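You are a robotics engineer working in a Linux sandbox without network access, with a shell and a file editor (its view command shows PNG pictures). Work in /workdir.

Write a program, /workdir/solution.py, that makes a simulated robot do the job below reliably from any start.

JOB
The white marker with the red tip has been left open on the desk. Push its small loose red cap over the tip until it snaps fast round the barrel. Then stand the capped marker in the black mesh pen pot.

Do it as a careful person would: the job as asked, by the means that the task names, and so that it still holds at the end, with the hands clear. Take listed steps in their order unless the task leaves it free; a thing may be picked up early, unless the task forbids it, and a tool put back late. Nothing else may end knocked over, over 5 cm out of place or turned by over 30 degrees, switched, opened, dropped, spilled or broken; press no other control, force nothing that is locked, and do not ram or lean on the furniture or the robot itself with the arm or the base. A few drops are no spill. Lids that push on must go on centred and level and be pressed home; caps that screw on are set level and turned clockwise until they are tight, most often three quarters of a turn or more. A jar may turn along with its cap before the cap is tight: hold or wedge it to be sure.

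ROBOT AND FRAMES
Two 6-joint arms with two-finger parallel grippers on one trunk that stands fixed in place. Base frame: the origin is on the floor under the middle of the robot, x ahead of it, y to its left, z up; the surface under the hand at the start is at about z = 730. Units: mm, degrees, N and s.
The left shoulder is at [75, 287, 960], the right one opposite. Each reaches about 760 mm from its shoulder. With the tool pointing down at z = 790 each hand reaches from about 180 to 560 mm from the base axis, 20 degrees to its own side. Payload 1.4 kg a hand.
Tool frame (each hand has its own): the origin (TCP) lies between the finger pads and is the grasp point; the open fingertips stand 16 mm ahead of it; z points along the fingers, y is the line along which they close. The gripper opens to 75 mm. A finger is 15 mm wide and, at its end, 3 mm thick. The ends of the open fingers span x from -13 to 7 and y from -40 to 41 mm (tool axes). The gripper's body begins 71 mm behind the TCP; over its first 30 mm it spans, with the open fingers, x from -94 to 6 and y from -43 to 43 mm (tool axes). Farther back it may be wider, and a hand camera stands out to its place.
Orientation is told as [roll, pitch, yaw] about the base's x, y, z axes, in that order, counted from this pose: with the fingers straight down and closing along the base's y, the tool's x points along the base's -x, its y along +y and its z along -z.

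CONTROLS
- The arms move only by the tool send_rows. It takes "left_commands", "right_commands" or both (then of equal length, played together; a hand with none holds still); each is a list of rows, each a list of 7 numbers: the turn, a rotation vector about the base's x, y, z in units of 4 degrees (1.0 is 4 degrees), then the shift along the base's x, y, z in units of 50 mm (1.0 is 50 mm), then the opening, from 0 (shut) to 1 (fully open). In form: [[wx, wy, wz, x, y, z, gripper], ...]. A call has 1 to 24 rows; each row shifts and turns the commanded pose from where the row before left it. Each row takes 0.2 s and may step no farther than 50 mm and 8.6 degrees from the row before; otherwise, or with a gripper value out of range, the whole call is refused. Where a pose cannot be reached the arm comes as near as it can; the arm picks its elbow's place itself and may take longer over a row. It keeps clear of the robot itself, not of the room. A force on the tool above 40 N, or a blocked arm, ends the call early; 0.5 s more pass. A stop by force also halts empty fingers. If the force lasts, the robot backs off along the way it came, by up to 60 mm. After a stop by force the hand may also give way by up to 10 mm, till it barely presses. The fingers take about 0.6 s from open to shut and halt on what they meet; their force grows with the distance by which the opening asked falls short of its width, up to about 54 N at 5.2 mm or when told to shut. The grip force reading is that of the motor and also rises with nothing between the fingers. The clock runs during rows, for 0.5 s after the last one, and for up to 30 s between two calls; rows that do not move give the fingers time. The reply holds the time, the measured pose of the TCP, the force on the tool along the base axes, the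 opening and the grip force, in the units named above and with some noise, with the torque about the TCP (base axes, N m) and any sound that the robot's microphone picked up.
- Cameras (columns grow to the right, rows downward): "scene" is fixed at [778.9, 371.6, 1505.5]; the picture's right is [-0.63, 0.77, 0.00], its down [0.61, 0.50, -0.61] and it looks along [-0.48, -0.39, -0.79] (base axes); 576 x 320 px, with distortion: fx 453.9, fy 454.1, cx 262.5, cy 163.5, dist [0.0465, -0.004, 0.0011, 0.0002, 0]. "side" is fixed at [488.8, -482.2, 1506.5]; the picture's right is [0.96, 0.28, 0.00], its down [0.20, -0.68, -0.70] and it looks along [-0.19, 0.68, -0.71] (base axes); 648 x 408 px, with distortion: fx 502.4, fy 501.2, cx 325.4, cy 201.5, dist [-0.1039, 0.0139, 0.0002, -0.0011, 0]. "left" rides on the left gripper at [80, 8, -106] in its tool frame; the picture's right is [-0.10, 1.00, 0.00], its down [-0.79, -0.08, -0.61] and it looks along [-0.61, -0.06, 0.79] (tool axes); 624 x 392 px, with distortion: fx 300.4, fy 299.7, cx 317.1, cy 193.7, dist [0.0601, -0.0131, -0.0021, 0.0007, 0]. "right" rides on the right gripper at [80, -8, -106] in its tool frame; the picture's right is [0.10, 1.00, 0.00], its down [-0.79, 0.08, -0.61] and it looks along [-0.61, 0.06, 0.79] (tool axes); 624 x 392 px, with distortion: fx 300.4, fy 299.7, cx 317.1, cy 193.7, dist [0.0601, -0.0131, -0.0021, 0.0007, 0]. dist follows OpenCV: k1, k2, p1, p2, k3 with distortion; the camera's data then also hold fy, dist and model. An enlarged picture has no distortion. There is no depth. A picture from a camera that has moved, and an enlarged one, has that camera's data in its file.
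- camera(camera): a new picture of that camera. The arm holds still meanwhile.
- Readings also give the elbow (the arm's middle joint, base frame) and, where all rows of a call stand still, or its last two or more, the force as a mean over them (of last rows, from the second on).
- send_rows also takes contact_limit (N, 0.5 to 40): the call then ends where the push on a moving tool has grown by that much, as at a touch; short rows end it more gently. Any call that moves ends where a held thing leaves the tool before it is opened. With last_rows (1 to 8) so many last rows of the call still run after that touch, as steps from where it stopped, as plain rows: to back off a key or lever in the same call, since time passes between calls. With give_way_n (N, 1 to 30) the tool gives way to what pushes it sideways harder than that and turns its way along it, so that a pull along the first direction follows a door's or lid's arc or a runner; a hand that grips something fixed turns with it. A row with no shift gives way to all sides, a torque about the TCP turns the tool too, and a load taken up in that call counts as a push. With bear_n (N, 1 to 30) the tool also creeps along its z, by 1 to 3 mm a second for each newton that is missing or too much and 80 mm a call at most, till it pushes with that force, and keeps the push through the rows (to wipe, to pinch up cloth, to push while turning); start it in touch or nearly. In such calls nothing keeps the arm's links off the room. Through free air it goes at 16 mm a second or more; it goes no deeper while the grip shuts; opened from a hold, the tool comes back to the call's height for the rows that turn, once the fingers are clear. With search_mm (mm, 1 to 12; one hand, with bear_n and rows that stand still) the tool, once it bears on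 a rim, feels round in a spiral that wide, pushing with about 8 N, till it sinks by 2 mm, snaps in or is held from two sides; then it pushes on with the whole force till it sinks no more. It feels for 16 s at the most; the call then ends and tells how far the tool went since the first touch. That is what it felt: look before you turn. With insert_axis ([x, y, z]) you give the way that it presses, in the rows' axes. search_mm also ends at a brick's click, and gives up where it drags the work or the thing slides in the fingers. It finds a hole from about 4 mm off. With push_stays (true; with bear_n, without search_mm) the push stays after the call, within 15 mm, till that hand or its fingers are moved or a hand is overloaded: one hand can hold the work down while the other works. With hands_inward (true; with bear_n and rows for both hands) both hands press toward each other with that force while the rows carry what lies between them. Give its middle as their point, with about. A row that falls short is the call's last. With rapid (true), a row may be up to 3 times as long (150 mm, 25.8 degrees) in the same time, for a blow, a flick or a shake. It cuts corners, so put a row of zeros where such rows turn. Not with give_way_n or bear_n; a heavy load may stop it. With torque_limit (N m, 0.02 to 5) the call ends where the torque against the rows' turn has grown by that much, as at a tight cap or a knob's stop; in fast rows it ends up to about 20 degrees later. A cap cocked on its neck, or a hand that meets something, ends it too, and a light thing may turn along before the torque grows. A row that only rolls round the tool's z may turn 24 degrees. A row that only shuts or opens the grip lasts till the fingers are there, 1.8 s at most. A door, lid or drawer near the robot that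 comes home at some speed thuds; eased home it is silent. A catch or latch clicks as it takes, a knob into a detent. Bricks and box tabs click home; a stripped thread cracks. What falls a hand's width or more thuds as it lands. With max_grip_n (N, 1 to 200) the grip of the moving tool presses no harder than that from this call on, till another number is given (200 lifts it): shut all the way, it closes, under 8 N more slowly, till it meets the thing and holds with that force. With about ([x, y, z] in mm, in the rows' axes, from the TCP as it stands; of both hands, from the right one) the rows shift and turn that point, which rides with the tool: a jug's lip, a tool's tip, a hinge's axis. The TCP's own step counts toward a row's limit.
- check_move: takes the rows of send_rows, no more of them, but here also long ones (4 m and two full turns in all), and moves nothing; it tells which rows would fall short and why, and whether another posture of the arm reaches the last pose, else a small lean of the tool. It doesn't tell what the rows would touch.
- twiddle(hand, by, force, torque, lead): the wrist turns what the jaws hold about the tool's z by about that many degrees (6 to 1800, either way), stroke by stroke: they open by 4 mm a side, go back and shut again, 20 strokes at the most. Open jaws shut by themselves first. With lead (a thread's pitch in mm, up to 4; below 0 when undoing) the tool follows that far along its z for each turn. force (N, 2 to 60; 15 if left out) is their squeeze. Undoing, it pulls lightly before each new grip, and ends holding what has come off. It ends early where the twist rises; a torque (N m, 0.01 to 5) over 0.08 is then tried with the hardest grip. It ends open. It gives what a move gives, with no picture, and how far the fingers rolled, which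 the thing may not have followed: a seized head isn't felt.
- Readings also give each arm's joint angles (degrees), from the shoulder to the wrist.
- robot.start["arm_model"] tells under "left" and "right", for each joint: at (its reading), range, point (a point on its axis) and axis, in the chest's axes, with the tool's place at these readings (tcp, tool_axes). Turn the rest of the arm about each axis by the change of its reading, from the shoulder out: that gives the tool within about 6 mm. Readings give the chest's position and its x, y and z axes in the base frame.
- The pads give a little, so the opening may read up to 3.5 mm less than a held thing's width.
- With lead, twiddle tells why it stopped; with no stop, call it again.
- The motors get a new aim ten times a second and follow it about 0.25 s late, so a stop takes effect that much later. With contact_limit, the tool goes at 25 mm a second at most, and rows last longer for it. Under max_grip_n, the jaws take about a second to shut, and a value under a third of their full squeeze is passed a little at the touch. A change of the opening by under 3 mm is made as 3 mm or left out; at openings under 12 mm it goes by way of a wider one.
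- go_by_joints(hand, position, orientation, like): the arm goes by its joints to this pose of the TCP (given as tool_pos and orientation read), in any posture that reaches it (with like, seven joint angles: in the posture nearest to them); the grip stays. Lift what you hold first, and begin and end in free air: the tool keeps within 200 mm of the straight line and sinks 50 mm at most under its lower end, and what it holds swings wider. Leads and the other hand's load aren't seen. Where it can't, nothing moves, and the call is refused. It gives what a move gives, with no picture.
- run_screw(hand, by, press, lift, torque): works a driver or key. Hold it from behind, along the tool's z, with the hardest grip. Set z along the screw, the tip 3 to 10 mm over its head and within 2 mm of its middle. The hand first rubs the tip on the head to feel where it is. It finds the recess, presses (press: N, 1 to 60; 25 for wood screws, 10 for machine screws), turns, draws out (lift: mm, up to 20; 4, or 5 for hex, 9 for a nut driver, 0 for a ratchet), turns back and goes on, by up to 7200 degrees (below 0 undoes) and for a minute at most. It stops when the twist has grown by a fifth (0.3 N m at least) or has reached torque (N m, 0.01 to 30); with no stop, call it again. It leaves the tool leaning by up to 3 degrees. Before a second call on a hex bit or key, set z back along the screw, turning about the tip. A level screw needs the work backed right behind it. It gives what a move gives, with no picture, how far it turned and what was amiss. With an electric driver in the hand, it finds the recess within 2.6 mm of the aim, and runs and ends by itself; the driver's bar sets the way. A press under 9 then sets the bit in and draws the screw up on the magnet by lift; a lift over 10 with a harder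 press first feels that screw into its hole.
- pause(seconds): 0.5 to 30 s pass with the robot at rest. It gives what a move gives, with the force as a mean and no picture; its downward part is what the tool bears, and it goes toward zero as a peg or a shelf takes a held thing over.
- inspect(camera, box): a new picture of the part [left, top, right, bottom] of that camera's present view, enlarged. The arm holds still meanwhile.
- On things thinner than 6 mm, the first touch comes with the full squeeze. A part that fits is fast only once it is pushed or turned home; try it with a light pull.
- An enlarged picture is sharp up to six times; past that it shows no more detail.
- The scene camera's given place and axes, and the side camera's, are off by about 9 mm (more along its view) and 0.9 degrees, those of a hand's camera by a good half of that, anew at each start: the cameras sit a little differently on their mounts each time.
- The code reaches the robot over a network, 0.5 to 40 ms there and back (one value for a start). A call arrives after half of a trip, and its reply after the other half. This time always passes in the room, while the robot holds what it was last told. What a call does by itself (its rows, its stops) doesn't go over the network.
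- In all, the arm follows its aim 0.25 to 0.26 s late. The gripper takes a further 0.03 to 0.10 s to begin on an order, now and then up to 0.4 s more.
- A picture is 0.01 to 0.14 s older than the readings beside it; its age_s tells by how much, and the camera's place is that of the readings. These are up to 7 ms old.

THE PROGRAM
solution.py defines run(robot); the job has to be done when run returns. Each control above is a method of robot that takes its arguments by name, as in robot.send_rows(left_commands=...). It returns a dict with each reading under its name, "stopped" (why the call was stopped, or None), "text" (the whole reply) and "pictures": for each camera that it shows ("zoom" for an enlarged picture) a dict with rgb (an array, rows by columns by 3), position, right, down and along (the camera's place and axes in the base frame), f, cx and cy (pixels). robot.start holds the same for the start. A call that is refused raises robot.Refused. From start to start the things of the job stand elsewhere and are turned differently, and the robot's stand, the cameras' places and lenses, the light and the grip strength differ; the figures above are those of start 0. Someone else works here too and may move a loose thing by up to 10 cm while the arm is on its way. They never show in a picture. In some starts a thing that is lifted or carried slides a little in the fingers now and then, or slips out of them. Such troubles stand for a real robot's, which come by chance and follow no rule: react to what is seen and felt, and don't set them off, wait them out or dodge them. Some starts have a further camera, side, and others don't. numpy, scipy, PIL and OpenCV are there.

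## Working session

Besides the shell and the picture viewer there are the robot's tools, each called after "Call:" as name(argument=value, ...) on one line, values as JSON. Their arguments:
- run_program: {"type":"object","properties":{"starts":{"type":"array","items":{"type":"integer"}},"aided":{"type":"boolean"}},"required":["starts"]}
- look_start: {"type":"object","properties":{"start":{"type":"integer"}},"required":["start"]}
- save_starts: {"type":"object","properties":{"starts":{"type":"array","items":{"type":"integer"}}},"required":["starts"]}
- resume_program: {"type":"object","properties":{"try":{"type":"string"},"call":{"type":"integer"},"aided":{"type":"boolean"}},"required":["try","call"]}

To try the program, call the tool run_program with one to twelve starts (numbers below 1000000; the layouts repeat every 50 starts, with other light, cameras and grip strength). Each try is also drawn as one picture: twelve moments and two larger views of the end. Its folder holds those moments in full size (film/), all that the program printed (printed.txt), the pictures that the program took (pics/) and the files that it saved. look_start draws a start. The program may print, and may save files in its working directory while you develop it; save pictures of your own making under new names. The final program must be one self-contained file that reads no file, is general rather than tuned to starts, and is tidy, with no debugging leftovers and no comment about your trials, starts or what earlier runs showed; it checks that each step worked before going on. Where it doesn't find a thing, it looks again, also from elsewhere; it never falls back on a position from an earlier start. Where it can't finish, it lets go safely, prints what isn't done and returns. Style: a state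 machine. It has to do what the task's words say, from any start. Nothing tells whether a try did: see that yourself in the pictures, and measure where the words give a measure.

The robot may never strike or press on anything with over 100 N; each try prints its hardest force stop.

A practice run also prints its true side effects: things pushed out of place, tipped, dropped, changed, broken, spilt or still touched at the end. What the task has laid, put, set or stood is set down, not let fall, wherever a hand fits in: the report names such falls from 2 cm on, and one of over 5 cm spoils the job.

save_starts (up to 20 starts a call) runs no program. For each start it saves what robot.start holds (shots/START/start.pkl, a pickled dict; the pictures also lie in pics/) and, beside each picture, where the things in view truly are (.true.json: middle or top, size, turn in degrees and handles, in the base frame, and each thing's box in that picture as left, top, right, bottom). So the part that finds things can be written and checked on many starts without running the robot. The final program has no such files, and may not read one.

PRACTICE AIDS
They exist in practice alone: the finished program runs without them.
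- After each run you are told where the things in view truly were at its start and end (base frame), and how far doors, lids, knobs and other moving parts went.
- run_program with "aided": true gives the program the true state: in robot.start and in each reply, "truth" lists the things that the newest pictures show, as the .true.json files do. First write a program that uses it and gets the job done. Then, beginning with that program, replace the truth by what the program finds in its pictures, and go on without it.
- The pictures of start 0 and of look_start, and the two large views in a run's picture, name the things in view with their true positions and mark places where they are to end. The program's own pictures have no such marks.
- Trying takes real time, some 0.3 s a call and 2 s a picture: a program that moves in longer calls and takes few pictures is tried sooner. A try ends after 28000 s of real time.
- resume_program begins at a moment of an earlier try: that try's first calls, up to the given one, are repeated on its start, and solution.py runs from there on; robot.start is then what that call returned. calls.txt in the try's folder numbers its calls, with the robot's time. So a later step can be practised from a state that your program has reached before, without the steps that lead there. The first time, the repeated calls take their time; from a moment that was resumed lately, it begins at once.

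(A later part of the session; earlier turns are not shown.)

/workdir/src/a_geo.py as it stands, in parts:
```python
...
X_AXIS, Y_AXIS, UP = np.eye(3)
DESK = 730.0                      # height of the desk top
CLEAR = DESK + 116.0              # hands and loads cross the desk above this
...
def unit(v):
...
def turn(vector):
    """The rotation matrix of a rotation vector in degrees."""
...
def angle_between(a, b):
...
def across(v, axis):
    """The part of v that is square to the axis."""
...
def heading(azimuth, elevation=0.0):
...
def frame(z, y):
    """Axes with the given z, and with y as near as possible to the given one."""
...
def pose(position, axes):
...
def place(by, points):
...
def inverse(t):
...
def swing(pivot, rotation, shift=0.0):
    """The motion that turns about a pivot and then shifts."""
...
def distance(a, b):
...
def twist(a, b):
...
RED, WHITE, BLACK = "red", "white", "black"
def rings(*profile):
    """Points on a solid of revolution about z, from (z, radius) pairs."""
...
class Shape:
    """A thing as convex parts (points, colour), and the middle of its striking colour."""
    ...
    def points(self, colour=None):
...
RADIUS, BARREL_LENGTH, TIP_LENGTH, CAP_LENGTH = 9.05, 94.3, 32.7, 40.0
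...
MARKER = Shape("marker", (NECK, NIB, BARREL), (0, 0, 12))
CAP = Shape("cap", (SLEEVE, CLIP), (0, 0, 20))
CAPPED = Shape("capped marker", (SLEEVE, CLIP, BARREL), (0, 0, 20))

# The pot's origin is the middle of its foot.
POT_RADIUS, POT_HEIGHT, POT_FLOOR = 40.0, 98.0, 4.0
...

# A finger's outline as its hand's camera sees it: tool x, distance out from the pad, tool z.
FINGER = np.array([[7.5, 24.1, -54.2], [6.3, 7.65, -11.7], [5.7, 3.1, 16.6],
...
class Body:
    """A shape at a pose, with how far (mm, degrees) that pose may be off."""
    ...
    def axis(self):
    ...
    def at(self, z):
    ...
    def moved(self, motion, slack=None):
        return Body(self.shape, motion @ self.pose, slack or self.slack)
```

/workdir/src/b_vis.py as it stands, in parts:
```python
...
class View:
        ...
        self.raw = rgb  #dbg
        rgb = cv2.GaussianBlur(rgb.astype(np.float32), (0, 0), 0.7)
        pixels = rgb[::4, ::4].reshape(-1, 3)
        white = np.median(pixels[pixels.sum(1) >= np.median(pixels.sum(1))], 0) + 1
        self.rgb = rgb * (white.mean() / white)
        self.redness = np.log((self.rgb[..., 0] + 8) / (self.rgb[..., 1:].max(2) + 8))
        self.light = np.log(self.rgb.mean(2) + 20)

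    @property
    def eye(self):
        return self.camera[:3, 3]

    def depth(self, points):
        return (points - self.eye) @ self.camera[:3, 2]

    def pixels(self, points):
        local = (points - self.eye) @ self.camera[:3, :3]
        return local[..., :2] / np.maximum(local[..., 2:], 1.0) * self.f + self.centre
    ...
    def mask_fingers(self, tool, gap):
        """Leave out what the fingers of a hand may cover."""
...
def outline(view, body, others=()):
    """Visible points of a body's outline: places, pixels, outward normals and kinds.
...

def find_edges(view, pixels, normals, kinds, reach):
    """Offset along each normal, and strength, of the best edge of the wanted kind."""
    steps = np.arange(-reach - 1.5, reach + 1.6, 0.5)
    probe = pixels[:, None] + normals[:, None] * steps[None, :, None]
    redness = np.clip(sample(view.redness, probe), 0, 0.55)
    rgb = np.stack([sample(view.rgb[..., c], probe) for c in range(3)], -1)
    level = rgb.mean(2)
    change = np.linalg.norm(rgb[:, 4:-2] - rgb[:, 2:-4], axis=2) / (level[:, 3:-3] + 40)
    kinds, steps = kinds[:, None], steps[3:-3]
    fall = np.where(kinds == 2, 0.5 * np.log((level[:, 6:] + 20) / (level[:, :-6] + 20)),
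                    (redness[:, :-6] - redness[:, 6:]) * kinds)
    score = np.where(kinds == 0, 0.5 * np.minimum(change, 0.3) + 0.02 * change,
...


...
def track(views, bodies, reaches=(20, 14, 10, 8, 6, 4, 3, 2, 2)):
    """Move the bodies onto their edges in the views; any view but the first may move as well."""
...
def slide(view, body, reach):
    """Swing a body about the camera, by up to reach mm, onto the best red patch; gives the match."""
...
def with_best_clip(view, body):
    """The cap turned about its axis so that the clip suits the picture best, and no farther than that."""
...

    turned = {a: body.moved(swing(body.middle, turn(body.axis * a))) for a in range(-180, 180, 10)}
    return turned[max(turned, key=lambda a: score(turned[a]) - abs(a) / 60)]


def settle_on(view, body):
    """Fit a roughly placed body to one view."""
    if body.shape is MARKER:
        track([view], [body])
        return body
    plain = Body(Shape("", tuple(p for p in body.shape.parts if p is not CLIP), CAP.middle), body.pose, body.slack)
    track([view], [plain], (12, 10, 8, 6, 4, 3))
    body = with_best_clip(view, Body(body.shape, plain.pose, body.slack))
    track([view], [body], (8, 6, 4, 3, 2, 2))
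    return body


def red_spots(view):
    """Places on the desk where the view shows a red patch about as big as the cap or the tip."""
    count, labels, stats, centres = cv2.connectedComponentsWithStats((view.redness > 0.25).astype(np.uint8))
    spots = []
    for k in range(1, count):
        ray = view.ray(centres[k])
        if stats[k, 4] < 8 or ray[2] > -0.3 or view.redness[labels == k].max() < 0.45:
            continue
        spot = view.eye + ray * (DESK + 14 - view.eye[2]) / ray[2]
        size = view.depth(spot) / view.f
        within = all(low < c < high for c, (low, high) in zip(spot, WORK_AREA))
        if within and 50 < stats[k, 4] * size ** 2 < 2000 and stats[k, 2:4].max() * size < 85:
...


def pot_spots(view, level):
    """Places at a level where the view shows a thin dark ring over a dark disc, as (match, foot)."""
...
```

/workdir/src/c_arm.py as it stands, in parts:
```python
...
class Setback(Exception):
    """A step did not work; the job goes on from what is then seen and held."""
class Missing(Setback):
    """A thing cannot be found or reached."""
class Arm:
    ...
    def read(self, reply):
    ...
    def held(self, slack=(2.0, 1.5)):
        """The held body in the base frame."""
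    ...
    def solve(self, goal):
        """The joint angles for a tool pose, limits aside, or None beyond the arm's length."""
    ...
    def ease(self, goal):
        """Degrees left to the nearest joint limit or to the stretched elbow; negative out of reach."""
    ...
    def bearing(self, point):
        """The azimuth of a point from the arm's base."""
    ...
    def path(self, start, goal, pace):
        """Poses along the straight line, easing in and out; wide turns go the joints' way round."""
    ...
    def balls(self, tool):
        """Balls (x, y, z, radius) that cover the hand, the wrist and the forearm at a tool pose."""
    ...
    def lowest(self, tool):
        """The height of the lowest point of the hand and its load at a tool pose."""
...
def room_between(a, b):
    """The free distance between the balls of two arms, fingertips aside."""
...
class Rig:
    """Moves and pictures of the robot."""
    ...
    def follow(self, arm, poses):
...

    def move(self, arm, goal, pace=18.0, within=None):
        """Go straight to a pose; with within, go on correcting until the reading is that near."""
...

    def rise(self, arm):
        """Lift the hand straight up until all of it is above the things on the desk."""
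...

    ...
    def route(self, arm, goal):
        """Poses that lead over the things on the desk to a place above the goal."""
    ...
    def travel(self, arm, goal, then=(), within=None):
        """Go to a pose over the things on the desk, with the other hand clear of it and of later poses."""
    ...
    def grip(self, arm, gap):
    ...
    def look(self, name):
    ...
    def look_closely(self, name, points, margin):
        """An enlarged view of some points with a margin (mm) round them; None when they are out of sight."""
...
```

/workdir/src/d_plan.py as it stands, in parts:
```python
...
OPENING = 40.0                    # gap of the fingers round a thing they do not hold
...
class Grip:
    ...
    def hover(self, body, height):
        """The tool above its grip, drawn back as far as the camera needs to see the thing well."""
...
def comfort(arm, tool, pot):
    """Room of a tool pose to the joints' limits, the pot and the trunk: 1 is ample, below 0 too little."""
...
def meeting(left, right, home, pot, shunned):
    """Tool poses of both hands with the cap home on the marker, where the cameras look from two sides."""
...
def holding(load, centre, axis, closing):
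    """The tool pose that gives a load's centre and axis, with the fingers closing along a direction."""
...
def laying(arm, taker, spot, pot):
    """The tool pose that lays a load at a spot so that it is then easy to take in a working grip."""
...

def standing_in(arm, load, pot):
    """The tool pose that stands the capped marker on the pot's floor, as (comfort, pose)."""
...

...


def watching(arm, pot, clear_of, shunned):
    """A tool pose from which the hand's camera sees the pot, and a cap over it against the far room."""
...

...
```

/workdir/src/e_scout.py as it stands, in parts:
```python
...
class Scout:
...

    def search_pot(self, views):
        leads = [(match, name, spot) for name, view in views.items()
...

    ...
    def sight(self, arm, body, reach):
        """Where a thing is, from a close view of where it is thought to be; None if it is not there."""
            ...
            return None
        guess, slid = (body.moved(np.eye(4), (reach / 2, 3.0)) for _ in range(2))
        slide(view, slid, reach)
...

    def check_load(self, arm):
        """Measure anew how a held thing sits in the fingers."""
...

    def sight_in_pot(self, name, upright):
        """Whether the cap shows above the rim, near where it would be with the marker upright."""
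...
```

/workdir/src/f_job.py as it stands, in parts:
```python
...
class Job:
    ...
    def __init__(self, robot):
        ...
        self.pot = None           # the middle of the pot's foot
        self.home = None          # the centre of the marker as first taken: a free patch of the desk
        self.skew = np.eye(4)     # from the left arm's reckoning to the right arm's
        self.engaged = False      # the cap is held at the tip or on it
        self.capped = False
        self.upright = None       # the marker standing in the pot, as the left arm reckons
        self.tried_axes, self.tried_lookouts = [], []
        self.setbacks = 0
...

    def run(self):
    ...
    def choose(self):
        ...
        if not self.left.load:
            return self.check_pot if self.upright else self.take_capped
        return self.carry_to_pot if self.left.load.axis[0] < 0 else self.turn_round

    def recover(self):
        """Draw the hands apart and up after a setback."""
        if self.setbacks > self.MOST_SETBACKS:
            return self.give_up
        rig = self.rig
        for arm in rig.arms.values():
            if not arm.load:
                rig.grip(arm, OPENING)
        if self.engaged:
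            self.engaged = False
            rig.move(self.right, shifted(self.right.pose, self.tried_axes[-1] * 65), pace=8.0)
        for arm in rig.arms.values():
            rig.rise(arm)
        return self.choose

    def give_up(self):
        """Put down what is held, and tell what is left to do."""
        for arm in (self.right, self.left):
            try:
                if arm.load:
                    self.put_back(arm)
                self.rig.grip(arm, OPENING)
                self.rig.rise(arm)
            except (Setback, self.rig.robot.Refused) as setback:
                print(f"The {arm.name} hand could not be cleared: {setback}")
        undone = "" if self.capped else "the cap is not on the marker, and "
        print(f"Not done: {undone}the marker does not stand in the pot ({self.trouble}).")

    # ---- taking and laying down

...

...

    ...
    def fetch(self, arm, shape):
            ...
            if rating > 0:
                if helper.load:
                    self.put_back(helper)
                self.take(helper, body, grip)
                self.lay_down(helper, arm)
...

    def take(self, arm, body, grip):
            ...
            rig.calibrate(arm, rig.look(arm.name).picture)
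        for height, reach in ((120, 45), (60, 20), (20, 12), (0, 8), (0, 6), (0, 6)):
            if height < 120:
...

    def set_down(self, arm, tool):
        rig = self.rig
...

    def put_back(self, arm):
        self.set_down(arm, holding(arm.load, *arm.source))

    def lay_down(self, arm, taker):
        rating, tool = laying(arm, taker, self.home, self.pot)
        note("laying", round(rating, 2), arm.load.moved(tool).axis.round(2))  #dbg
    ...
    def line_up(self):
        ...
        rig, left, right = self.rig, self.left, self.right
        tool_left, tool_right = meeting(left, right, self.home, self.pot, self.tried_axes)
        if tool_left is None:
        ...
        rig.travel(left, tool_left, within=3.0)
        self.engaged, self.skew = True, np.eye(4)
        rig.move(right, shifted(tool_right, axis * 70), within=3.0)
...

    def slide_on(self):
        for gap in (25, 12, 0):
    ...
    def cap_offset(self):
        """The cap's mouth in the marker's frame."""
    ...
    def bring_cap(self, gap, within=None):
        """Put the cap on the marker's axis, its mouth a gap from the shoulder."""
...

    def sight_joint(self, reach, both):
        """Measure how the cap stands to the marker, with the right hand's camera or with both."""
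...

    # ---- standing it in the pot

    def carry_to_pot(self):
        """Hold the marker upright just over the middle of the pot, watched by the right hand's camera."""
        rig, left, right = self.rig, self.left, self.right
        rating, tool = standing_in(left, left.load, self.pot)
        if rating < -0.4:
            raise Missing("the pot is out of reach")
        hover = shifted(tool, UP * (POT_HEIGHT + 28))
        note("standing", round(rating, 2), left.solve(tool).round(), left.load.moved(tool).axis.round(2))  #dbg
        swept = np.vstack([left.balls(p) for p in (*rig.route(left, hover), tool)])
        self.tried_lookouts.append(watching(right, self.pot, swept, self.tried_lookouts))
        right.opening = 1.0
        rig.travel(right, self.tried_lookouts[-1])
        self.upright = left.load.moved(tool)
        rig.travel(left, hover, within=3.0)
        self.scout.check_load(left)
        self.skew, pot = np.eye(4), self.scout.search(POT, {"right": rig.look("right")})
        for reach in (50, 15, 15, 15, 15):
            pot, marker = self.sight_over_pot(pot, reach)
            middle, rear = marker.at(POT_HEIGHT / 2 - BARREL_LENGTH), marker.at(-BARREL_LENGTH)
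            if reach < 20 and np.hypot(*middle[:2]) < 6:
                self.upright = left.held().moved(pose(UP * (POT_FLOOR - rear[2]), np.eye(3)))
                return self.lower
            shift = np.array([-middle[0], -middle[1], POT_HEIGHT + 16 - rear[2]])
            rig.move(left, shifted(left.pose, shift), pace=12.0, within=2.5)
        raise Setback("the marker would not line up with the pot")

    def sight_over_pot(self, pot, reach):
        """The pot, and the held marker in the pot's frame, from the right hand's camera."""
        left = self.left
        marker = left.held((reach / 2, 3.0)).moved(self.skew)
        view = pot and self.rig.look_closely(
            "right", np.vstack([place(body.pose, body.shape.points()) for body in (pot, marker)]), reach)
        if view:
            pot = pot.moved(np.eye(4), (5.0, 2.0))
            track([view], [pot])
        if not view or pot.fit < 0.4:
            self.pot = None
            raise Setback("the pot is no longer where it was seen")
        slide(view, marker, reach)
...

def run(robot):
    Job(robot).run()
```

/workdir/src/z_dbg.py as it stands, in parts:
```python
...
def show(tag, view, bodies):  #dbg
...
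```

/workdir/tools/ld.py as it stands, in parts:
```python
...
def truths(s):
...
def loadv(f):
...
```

```bash
cd /workdir; python3 - <<'E'
p='src/a_geo.py'; s=open(p).read()
old=s[s.index("# The pot's origin"):s.index("# A finger's outline")]
new='''# The pot's origin is the middle of its foot; of its mesh wall only the two solid bands have an outline.
POT_RADIUS, POT_HEIGHT, POT_FLOOR = 40.5, 97.0, 4.0
FOOT = (rings((1, POT_RADIUS), (9, POT_RADIUS)), BLACK)
RIM = (rings((POT_HEIGHT - 4.5, POT_RADIUS), (POT_HEIGHT, POT_RADIUS)), BLACK)
POT = Shape("pen pot", (FOOT, RIM), (0, 0, POT_HEIGHT / 2))

'''
s=s.replace(old,new); open(p,'w').write(s)
E
cat > tools/t12.py <<'E'
exec(open('/workdir/tools/ld.py').read())
import itertools,time
note=lambda *a:None
fs=sorted(glob.glob('/workdir/runs/01[67]*/v*_pot.pkl'))
data=[(f,)+loadv(f) for f in fs]
rng=np.random.default_rng(0)
good=[d for d in data if d[2][0].fit>0.7]
for name,seqs in (('plain',[(20,14,10,8,6,4,3,2,2)]),('wide',[(45,35,25,18,12,8,6,4,3,2,2)]),('twice',[(45,35,25,18,12,8),(12,8,6,4,3,2,2)]),('twice2',[(60,45,35,25,18,12,8,6),(20,12,8,6,4,3,2,2)])):
    rng=np.random.default_rng(0); R=[]; t=time.time()
    for f,v,bs in good:
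        for k in range(2):
            ray=unit(bs[0].middle-v.eye); d=across(rng.normal(0,7,3),ray)+ray*rng.normal(0,25)
            b=Body(POT,pose(bs[0].at(0)+d,np.eye(3)),(25.,3.))
            for r in seqs: track([v],[b],r)
            R.append((b.fit,np.linalg.norm(b.at(0)-bs[0].at(0))))
    R=np.array(R); print(name,(R[:,1]<10).mean().round(2),np.sort(R[R[:,1]<10,0])[:4].round(2),np.sort(R[R[:,1]>=10,0]).round(2),round((time.time()-t)/len(R),2))
out=[]
for f,v,bs in data:
    if bs[0].fit>0.7: continue
    b=Body(POT,pose(bs[0].at(0),np.eye(3)),(25.,3.))
    for r in seqs: track([v],[b],r)
    s=int(f.split('start')[1].split('/')[0]); T=np.array(truths(s)['pen pot']['centre'])
    out.append((round(b.fit,2),round(bs[0].fit,2),int(np.hypot(*(b.middle-T)[:2]))))
print(sorted(out))
E
python3 tools/t12.py
```

```text
plain 0.74 [0.32 0.56 0.64 0.67] [0.24 0.26 0.31 0.32 0.35 0.41 0.44 0.45 0.47 0.49 0.5  0.55] 0.03
wide 0.91 [0.52 0.55 0.67 0.67] [0.34 0.37 0.48 0.57] 0.05
twice 0.89 [0.49 0.58 0.69 0.69] [0.33 0.35 0.42 0.55 0.56] 0.05
twice2 0.87 [0.68 0.68 0.69 0.7 ] [0.31 0.33 0.33 0.44 0.55 0.56] 0.09
[(0.2, 0.25, 378), (0.21, 0.28, 178), (0.22, 0.21, 423), (0.23, 0.31, 187), (0.26, 0.21, 352), (0.27, 0.18, 357), (0.28, 0.27, 150), (0.3, 0.36, 279), (0.32, 0.19, 143), (0.33, 0.21, 464), (0.34, 0.36, 111), (0.35, 0.23, 54), (0.36, 0.23, 105), (0.37, 0.12, 140), (0.38, 0.19, 311), (0.4, 0.24, 168), (0.42, 0.49, 23), (0.42, 0.58, 10), (0.43, 0.27, 29), (0.43, 0.42, 22), (0.45, 0.22, 243), (0.45, 0.25, 28), (0.45, 0.33, 27), (0.46, 0.39, 18), (0.47, 0.31, 29), (0.48, 0.46, 31), (0.52, 0.52, 17), (0.53, 0.69, 14), (0.53, 0.7, 14), (0.54, 0.6, 7), (0.57, 0.39, 23), (0.65, 0.38, 525), (0.67, 0.28, 5), (0.67, 0.4, 525), (0.68, 0.42, 6), (0.69, 0.38, 6), (0.71, 0.36, 17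), (0.72, 0.29, 17), (0.76, 0.33, 12), (0.78, 0.3, 4), (0.82, 0.7, 10), (0.84, 0.56, 14), (0.85, 0.2, 10), (0.86, 0.68, 17)]
```

```bash
cd /workdir; cat > tools/t13.py <<'E'
exec(open('/workdir/tools/ld.py').read())
import itertools,time
note=lambda *a:None
def rolled(body,a): return body.moved(swing(body.middle, turn(body.axis * a)))
def settle_new(view, body, step=45, r1=(12, 10, 8, 6, 4, 3, 2)):
    turned = {a: rolled(body,a) for a in range(-180, 180, step)}
    for candidate in turned.values():
        track([view], [candidate], r1)
    body = with_best_clip(view, turned[max(turned, key=lambda a: turned[a].fit - abs(a) / 4000)])
    track([view], [body], (6, 4, 3, 2, 2))
    return body
fs=sorted(glob.glob('/workdir/runs/01[67]*/v*_s[ie]*.pkl'))
data=[(f,)+loadv(f) for f in fs]
data=[d for d in data if d[2] and d[2][0].shape is not MARKER and d[2][0].fit>0.5]
data=data[::2]+[d for d in data if 'start5/v00' in d[0]]
print(len(data))
for name,fn in (('old',settle_on),('new45',settle_new),('new60',lambda v,b:settle_new(v,b,60))):
    rng=np.random.default_rng(0); R=[]; t=time.time()
    for f,v,bs in data:
        ray=unit(bs[0].middle-v.eye); d=across(rng.normal(0,1.5,3),ray)+ray*rng.normal(0,6)
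        b=rolled(bs[0],rng.uniform(-180,180)).moved(swing(bs[0].middle,turn(rng.normal(0,2,3)),d),(10.,3.))
        slide(v,b,8); b=fn(v,b); R.append(b.fit)
    R=np.array(R); print(name,R.mean().round(3),np.sort(R)[:10].round(2),R[-6:].round(2),round((time.time()-t)/len(R),2))
E
python3 tools/t13.py
```

```text
79
old 0.915 [0.52 0.56 0.57 0.66 0.69 0.72 0.72 0.73 0.74 0.75] [0.73 0.52 0.76 1.   1.   1.  ] 0.07
new45 0.937 [0.53 0.65 0.7  0.73 0.75 0.75 0.76 0.76 0.85 0.85] [0.95 0.53 0.75 1.   1.   1.  ] 0.17
new60 0.935 [0.65 0.71 0.72 0.73 0.73 0.75 0.76 0.78 0.79 0.85] [0.71 0.65 0.78 1.   1.   1.  ] 0.14
```

```bash
cd /workdir/runs; python3 ../tools/mont.py /workdir/viz/m.png 4 400 017_start2/v*inpot.jpg 017_start4/v*inpot.jpg 017_start7/v*inpot.jpg 017_start5/v*inpot.jpg 017_start3/v*inpot.jpg 017_start8/v*inpot.jpg 017_start9/v*inpot.jpg
```

```text
(no output)
```

View /workdir/viz/m.png

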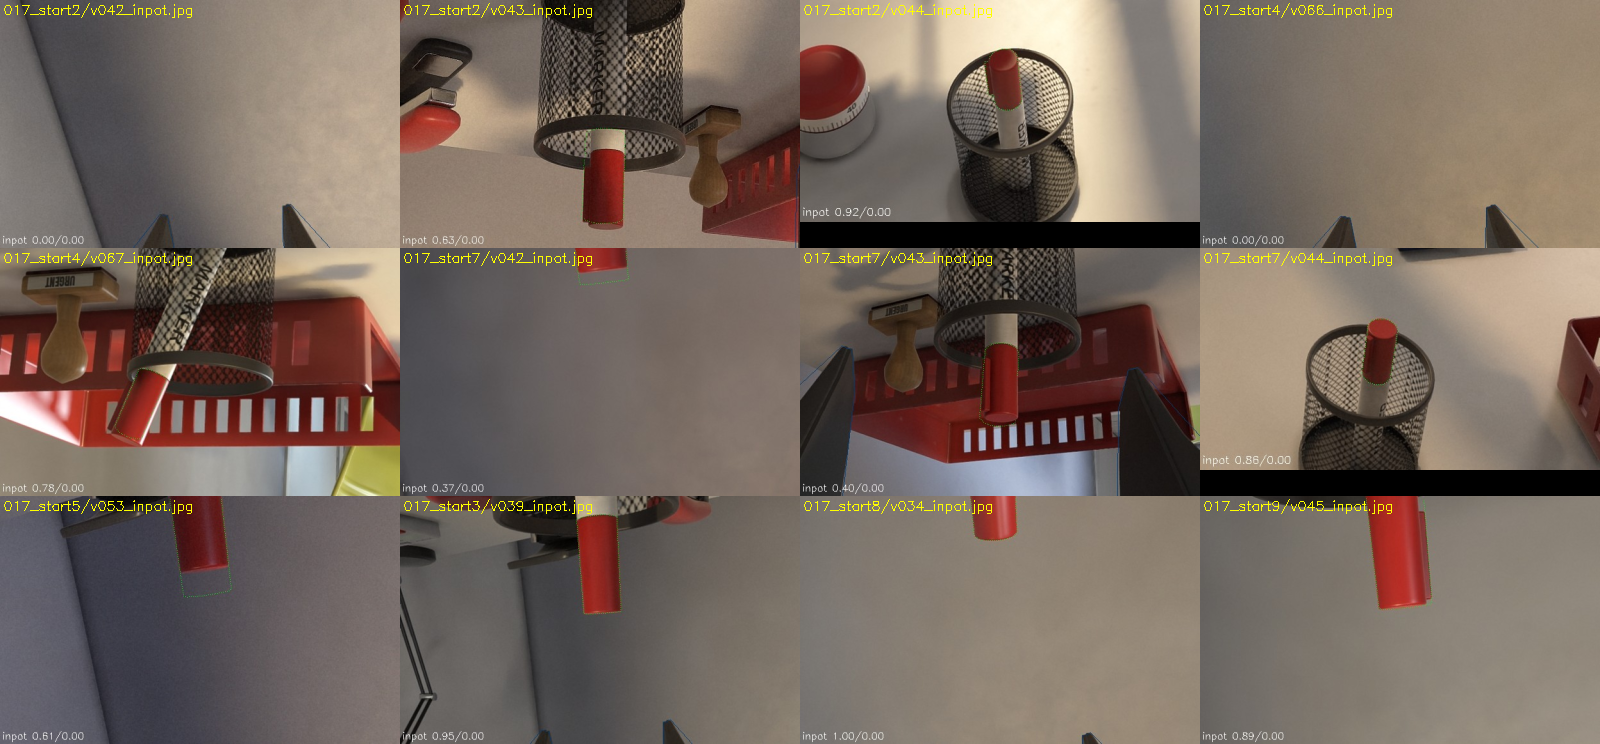

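```bash
cd /workdir; python3 - <<'E'
def sub(p,a,b,new):
    s=open(p).read(); i=s.index(a); j=s.index(b,i) if b else len(s); open(p,'w').write(s[:i]+new+s[j:])
def rep(p,a,new):
    s=open(p).read(); assert a in s,(p,a); open(p,'w').write(s.replace(a,new))
G,V,A,P,S,J=['src/'+n for n in 'a_geo.py b_vis.py c_arm.py d_plan.py e_scout.py f_job.py'.split()]
rep(G,"import itertools\n","import copy\nimport itertools\n")
rep(G,'''        return Body(self.shape, motion @ self.pose, slack or self.slack)
''','''        return Body(self.shape, motion @ self.pose, slack or self.slack)

    def shifted(self, shift, slack=None):
        return self.moved(pose(shift, np.eye(3)), slack)

    def rolled(self, angle):
        return self.moved(swing(self.middle, turn(self.axis * angle)))
''')
rep(V,'''    @property
    def eye(self):''','''    def seen_from(self, camera):
        """The same picture with another camera pose."""
        view = copy.copy(self)
        view.camera, view.fingers = camera, list(self.fingers)
        return view

    @property
    def eye(self):''')
rep(V,"{a: body.moved(swing(body.middle, turn(body.axis * a))) for a in range(-180, 180, 10)}","{a: body.rolled(a) for a in range(-180, 180, 10)}")
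sub(V,"def settle_on","def red_spots",'''def settle_on(view, body):
    """Fit a roughly placed body to one view; a cap's clip may be on any side of it."""
    if body.shape is MARKER:
        track([view], [body])
        return body
    turned = {a: body.rolled(a) for a in range(-180, 180, 45)}
    for candidate in turned.values():
        track([view], [candidate], (12, 10, 8, 6, 4, 3, 2))
    body = with_best_clip(view, turned[max(turned, key=lambda a: turned[a].fit - abs(a) / 4000)])
    track([view], [body], (6, 4, 3, 2, 2))
    return body


def settle_pot(view, pot):
    """Fit a roughly placed pot to one view, trying several distances from the camera."""
    candidates = [pot.shifted(unit(pot.at(POT_HEIGHT) - view.eye) * error) for error in (0, -25, 25, -50, 50)]
    for candidate in candidates:
        track([view], [candidate], (45, 35, 25, 18, 12, 8, 6))
        track([view], [candidate], (12, 8, 6, 4, 3, 2, 2))
    return max(candidates, key=lambda candidate: candidate.fit)


''')
# arm
sub(A,"    def move(self","    def rise",'''    def move(self, arm, goal, pace=18.0, within=None, corrections=4):
        """Go straight to a pose; with within, go on correcting until the reading is that near."""
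        self.follow(arm, arm.path(arm.pose, goal, pace))
        misses = [round(distance(arm.pose, goal), 1)]  #dbg
        for _ in range(corrections if within else 0):
            miss = distance(arm.pose, goal)
            if miss < within and twist(arm.pose, goal) < max(within, 0.8):
                break
            self.follow(arm, arm.path(arm.pose, goal, pace))
            misses.append(round(distance(arm.pose, goal), 1))  #dbg
            if misses[-1] > 5: note("MISSES", misses, arm.joints, arm.force)  #dbg
            if distance(arm.pose, goal) > max(9.0, 0.8 * miss):
                raise Setback(f"something holds the {arm.name} hand up")

''')
# plan
sub(P,"def watching",None,'''def viewpoint(arm, pot, reach, height, swerve, pan, pitch):
    """The tool pose whose camera is at a reach and height from the pot and looks past it by pan and pitch."""
    azimuth = arm.bearing(pot) + swerve
    eye = pot + UP * height - heading(azimuth) * reach
    along = heading(azimuth + pan, pitch - math.degrees(math.atan2(height - POT_HEIGHT / 2, reach)))
    return pose(eye, frame(along, UP)) @ inverse(arm.camera)


def peeking(arm, pot, upright):
    """A tool pose, turned little from the upright one, whose camera sees the pot beside the held marker."""
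    def option(reach, height, pan):
        tool = viewpoint(arm, pot, reach, height, -pan, pan, 14)
        rating = min(comfort(arm, tool, None), (arm.lowest(tool) - CLEAR + 15) / 10)
        return rating - twist(tool, upright) / 100 - reach / 1000 - pan / 200, tool

    options = itertools.product((170, 210, 250, 290), (260, 290, 320), (22, -22))
    return max((option(*triple) for triple in options), key=lambda entry: entry[0])[1]


def watching(arm, pot, clear_of, shunned):
    """A tool pose, clear of some balls, whose camera sees the pot between the fingers."""
    def option(reach, height, swerve):
        tool = viewpoint(arm, pot, reach, height, swerve, 0, 8)
        rating = min(comfort(arm, tool, None), (arm.lowest(tool) - CLEAR) / 10,
                     (room_between(arm.balls(tool), clear_of) - 25) / 25)
        tried = any(distance(tool, other) < 80 for other in shunned)
        return rating - reach / 1000 - abs(height / reach - 0.9) - abs(swerve - 15) / 300 - 0.5 * tried, tool

    options = itertools.product((280, 340, 400, 470, 550), (280, 330, 380, 430), (15, 0, 30, -15))
    return max((option(*triple) for triple in options), key=lambda entry: entry[0])[1]
''')
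# scout
sub(S,"    def search_pot","    def find",'''    def search_pot(self, views, near=None):
        """The pot, anywhere or near a place; or None."""
        leads = [(match, name, spot) for name, view in views.items()
                 for error in ((0, -18, 18, -36, 36) if name in self.rig.arms else (0,))
                 for match, spot in pot_spots(view, DESK + error)
                 if near is None or np.linalg.norm(spot - near) < 160]
        for match, name, spot in sorted(leads, key=lambda lead: -lead[0])[:4]:
            pot = Body(POT, pose(spot, np.eye(3)), (25.0, 3.0))
            view = self.rig.look_closely(name, place(pot.pose, POT.points()), 30)
            if view:
                pot = settle_pot(view, pot)
                show("pot", view, [pot])  #dbg
                note("pot", name, round(match, 2), spot.round(), round(pot.fit, 2), pot.at(0).round(), pot.axis.round(2))  #dbg
                if pot.fit > 0.55 and abs(pot.at(0)[2] - DESK) < 55 and angle_between(pot.axis, UP) < 12:
                    return pot
        return None

    def sight_pot(self, name, near):
        return self.search_pot({name: self.rig.look(name)}, near)

    def still_there(self, name, pot):
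        """Whether a camera that has not moved shows the pot where it did before."""
        view = self.rig.look_closely(name, place(pot.pose, POT.points()), 30)
        seen = pot.shifted(0.0, (4.0, 1.5))
        track([view], [seen], (8, 6, 4, 3, 2, 2))
        show("still", view, [seen])  #dbg
        note("still", round(seen.fit, 2), round(pot.fit, 2), (seen.middle - pot.middle).round(1))  #dbg
        return seen.fit > 0.7 * pot.fit and np.linalg.norm(seen.middle - pot.middle) < 8

''')
rep(S,"(body.moved(np.eye(4), (reach / 2, 3.0)) for _ in range(2))","(body.shifted(0.0, (reach / 2, 3.0)) for _ in range(2))")
sub(S,"    def sight_in_pot",None,'''    def sight_joint(self, marker):
        """The held marker and cap, as the right arm reckons, from the cameras of both hands."""
        rig, left, right = self.rig, self.rig.left, self.rig.right
        own, cap = left.held((3.0, 2.0)), right.held()
        near = rig.look_closely("right", np.vstack([marker.at(-25), cap.at(CAP_LENGTH)]), 20)
        far = rig.look_closely("left", np.vstack([own.at(-15), own.at(55)]), 20)
        if near is None or far is None:
            raise Setback("the tip and the cap are not in sight")
        track([far], [own])
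        left.load = own.moved(inverse(left.pose))
        track([near], [marker, cap])
        note("  single", place(inverse(marker.pose), cap.at(0)).round(1), round(angle_between(marker.axis, cap.axis), 1), round(marker.fit, 2), round(cap.fit, 2), "own", round(own.fit, 2), left.load.at(0).round(1))  #dbg
        tries = []
        for error in (0, -6, 6, -12, 12, -18, 18, -24, 24):
            pair = [marker.shifted(unit(marker.middle - near.eye) * error), cap.shifted(0.0)]
            views = [near, far.seen_from(pair[0].pose @ inverse(own.pose) @ far.camera)]
            views[1].mask_fingers(right.pose, right.gap)
            track(views, pair)
            track(views, pair, (6, 4, 3, 2, 2))
            tries.append((min(body.fit for body in pair), pair))
            if tries[-1][0] >= max(t[0] for t in tries): best_views = views  #dbg
            if tries[-1][0] > 0.8:
                break
        fit, pair = max(tries, key=lambda entry: entry[0])
        for view in best_views: show("joint", view, pair)  #dbg
        note("joint", place(inverse(pair[0].pose), pair[1].at(0)).round(1), round(angle_between(pair[0].axis, pair[1].axis), 1), [round(t[0], 2) for t in tries])  #dbg
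        if fit < 0.5:
            raise Setback("the tip and the cap were not seen together")
        return pair

    def stands_in_pot(self, name, near):
        """Whether a camera shows the pot with the cap above its rim, upright or leaning."""
        pot = self.sight_pot(name, near)
        if pot is None:
            return False
        upright = shifted(pot.pose, pot.axis * (POT_FLOOR + BARREL_LENGTH))
        view = self.rig.look_closely(name, place(upright, CAP.middle), 70)
        if view is None:
            return False
        leanings = [np.zeros(3), *(heading(a) * lean for a in range(0, 360, 45) for lean in (14, 28))]
        caps = [Body(CAP, swing(pot.at(35), turn(lean)) @ upright, (10.0, 6.0)) for lean in leanings]
        matches = [slide(view, cap, 25) for cap in caps]
        cap = max((settle_on(view, caps[k]) for k in np.argsort(matches)[-4:]), key=lambda cap: cap.fit)
        offset = place(inverse(pot.pose), cap.middle)
        show("inpot", view, [cap])  #dbg
        note("in pot", name, round(cap.fit, 2), offset.round(), round(angle_between(cap.axis, UP)))  #dbg
        return cap.fit > 0.55 and np.hypot(*offset[:2]) < 65 and abs(offset[2] - POT_HEIGHT - 15) < 30
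''')
# job
rep(J,"        self.home = None          # the centre of the marker as first taken: a free patch of the desk\n",
      "        self.homes = {}           # where the marker and the cap were first taken from: free patches of the desk\n")
rep(J,"        self.upright = None       # the marker standing in the pot, as the left arm reckons\n",
      "        self.stand = None         # the left tool's pose with the marker on the pot's floor\n        self.peek = None          # its pose for looking at the pot, while the marker may be in there\n")
rep(J,"self.check_pot if self.upright else self.take_capped","self.take_capped if self.peek is None else self.check_pot")
sub(J,"    def recover","    # ---- taking",'''    def recover(self):
        if self.setbacks > self.MOST_SETBACKS:
            return self.give_up
        self.draw_back()
        return self.choose

    def give_up(self):
        """Put down what is held, and tell what is left to do."""
        for step in (self.draw_back, lambda: self.put_back(self.right), lambda: self.put_back(self.left)):
            try:
                step()
            except (Setback, self.rig.robot.Refused) as setback:
                print(f"A hand could not be cleared: {setback}")
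        undone = "" if self.capped else "the cap is not on the marker, and "
        print(f"Not done: {undone}the marker does not stand in the pot ({self.trouble}).")

    def draw_back(self):
        """Draw the hands apart and up."""
        rig = self.rig
        for arm in rig.arms.values():
            if not arm.load:
                rig.grip(arm, OPENING)
        if self.engaged:
            self.engaged = False
            rig.move(self.right, shifted(self.right.pose, self.tried_axes[-1] * 65), pace=8.0)
        for arm in rig.arms.values():
            rig.rise(arm)

''')
rep(J,'''                if helper.load:
                    self.put_back(helper)
''','''                self.put_back(helper)
''')
sub(J,"        for height, reach in ((120","    def set_down",'''        for height, reach in ((120, 45), (60, 20), (20, 12), (6, 8), (6, 6), (6, 6)):
            if height < 120:
                rig.move(arm, grip.hover(body, height), within=None if height > 30 else 1.5)
            seen = self.scout.sight(arm, body, reach)
            if seen is None:
                raise Setback(f"the {body.shape.name} is no longer where it was seen")
            body = seen
            if height < 10 and distance(arm.pose, grip.hover(body, height)) < 2.5:
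                break
        rig.move(arm, grip.tool(body), pace=6.0, within=1.5, corrections=1)
        miss = place(inverse(arm.pose), grip.tool(body)[:3, 3])  #dbg
        rig.grip(arm, 0)
        note("gap", arm.gap, rig.reply[arm.name + "_finger_force"], "miss", miss.round(1), round(twist(arm.pose, grip.tool(body)), 1), "F", arm.force)  #dbg
        if not 14 < arm.gap < 24:
            raise Setback(f"the fingers missed the {body.shape.name}")
        load = body.moved(inverse(arm.pose))
        arm.load = load.shifted(-Y_AXIS * load.at(grip.station)[1])
        arm.source = (body.centre, body.axis, arm.pose[:3, 1])
        self.homes.setdefault(body.shape, body.centre - UP * (CAP_LENGTH / 2 - RADIUS) * body.standing)
        rig.rise(arm)
        self.scout.check_load(arm)

''')
rep(J,'''        self.set_down(arm, holding(arm.load, *arm.source))
''','''        if arm.load:
            self.set_down(arm, holding(arm.load, *arm.source))
''')
rep(J,"laying(arm, taker, self.home, self.pot)","laying(arm, taker, self.homes[CAP if arm.load.shape is CAP else MARKER], self.pot)")
rep(J,"meeting(left, right, self.home,","meeting(left, right, self.homes[MARKER],")
sub(J,"        self.engaged, self.skew = True","    def slide_on",'''        self.engaged = True
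        rig.move(right, shifted(tool_right, axis * 70), within=3.0)
        marker = self.scout.sight(right, left.held(), 30)
        if marker is None:
            raise Setback("the tip was not seen in front of the cap")
        self.skew = marker.pose @ inverse(left.held().pose)
        for gap in (45, 37, 37, 37, 37):
            self.bring_cap(gap, within=1.0)
            marker, cap = self.scout.sight_joint(left.held((4.0, 4.0)).moved(self.skew))
            right.load, self.skew = cap.moved(inverse(right.pose)), marker.pose @ inverse(left.held().pose)
            if gap < 40 and np.hypot(*self.cap_offset()[:2]) < 1.5:
                return self.slide_on
        raise Setback("the cap would not line up with the tip")

''')
sub(J,"    def sight_joint","def run(robot)",'''    # ---- standing it in the pot

    def carry_to_pot(self):
        """Hold the marker upright over the pot.

        The left camera measures the pot on the way but cannot see it from there, so the right
        camera watches that the pot stays where it is.
        """
        rig, scout, left, right = self.rig, self.scout, self.left, self.right
        above = UP * (POT_HEIGHT + 18)
        stand = standing_in(left, self.pot)
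        self.peek = peeking(left, self.pot, stand)
        swept = np.vstack([left.balls(p) for p in (*rig.route(left, self.peek), shifted(stand, above), stand)])
        self.tried_lookouts.append(watching(right, self.pot, swept, self.tried_lookouts))
        right.opening = 1.0
        rig.travel(right, self.tried_lookouts[-1])
        rig.travel(left, self.peek)
        watched = scout.sight_pot("right", self.pot)
        pot = watched and scout.sight_pot("left", self.pot)
        if pot is None:
            self.pot = None
            raise Setback("the pot is no longer where it was seen")
        self.pot = np.append(pot.at(0)[:2], DESK)
        scout.check_load(left)
        self.stand = standing_in(left, pot.at(POT_HEIGHT) - UP * POT_HEIGHT)
        note("standing", left.solve(self.stand).round(), left.load.moved(self.stand).axis.round(2), "peek", left.joints.round(), round(twist(self.peek, self.stand)))  #dbg
        rig.travel(left, shifted(self.stand, above + UP * 10))
        rig.move(left, shifted(self.stand, above), within=3.0)
        if not scout.still_there("right", watched):
            raise Setback("the pot has moved")
        if "truth" in rig.robot.start: note("TRUE", [(t["name"], t["centre"], t.get("tilt")) for t in rig.robot.camera(camera="right")["truth"] if t["name"] in ("marker", "marker cap", "pen pot")])  #dbg
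        return self.lower

    def lower(self):
        """Lower the marker until the pot's floor bears it, and let go."""
        rig, left = self.rig, self.left
        for height in (80, 45, 14):
            rig.move(left, shifted(self.stand, UP * height), pace=10.0, within=4.0)
        for _ in range(8):
            before = left.pose[2, 3]
            rig.move(left, shifted(left.pose, -UP * 4), pace=5.0)
            note("low", (left.pose - self.stand)[:3, 3].round(1), left.force)  #dbg
            if before - left.pose[2, 3] < 1.5 and before < self.stand[2, 3] + 8:
                break
        if "truth" in rig.robot.start: note("TRUE", [(t["name"], t["centre"], t.get("tilt")) for t in rig.robot.camera(camera="right")["truth"] if t["name"] in ("marker", "marker cap", "pen pot")])  #dbg
        left.load = None
        rig.grip(left, OPENING)
        rig.move(left, shifted(left.pose, UP * 20 - left.pose[:3, 2] * 75), pace=10.0)
        return self.check_pot

    def check_pot(self):
        """Take the hand away and look whether the marker stands in the pot."""
        self.rig.travel(self.left, self.peek)
        self.peek = None
        if any(self.scout.stands_in_pot(name, self.pot) for name in ("left", "right", *self.rig.fixed)):
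            print("Done: the capped marker stands in the pot.")
            return None
        raise Setback("the marker was not seen standing in the pot")


''')
sub(P,"def standing_in","def viewpoint",'''def standing_in(arm, pot):
    """The tool pose that stands the held marker on the pot's floor."""
    def option(slant, swerve):
        azimuth = arm.bearing(pot) + swerve
        centre = pot + UP * (POT_FLOOR + (BARREL_LENGTH + CAP_LENGTH) / 2)
        tool = holding(arm.load, centre, heading(azimuth, 90 - slant), heading(azimuth + 90))
        rating = min(comfort(arm, shifted(tool, UP * lift), None) for lift in (0, POT_HEIGHT + 30))
        return rating - abs(slant) / 40 - abs(swerve) / 200, tool

    options = itertools.product((0, 5, -5, 10, -10), (0, 15, -15, 30, -30, 45, -45))
    rating, tool = max((option(*pair) for pair in options), key=lambda entry: entry[0])
    if rating < -0.4:
        raise Missing("the pot is out of reach")
    return tool


''')
E
python3 build.py; cat > tools/t14.py <<'E'
exec(open('/workdir/tools/ld.py').read())
note=lambda *a:None
R=[]
for s in range(50):
    rig=Rig(load(s)); L,Rr=rig.left,rig.right; pot=np.array(truths(s)['pen pot']['centre']); pot[2]=DESK
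    L.load=Body(CAPPED,pose([23,0,19],frame([-0.94,0,-0.34],[0,1,0])))
    st=standing_in(L,pot); pk=peeking(L,pot,st)
    sw=np.vstack([L.balls(p) for p in (pk,shifted(st,UP*115),st)])
    w=watching(Rr,pot,sw,[])
    e=(w@Rr.camera)[:3,3]-pot; e2=(pk@L.camera)[:3,3]-pot
    R.append([*pot[:2],L.ease(st),L.ease(shifted(st,UP*125)),L.ease(pk),L.lowest(pk)-CLEAR,twist(st,pk),np.hypot(*e2[:2]),e2[2],Rr.ease(w),room_between(Rr.balls(w),sw),np.hypot(*e[:2]),e[2]])
R=np.array(R); print('x y easeSt easeHov easePk low twist r h | easeW room r h'); print(R.min(0).round()); print(np.median(R,0).round()); print(R.max(0).round())
print(L.limits.T)
E
python3 tools/t14.py
```

```text
1497 lines
x y easeSt easeHov easePk low twist r h | easeW room r h
[458.   4.  21.  33.  21. -13.  40. 290. 260.  19.  48. 280. 280.]
[565. 138.  42.  59.  41.  14.  44. 290. 290.  27.  62. 340. 280.]
[722. 284.  59.  73.  43.  15.  44. 290. 290.  39. 106. 470. 380.]
[[-148.  -88.    2.  -88.    2. -118.]
 [ 173.  118.  175.   88.  178.  118.]]
```

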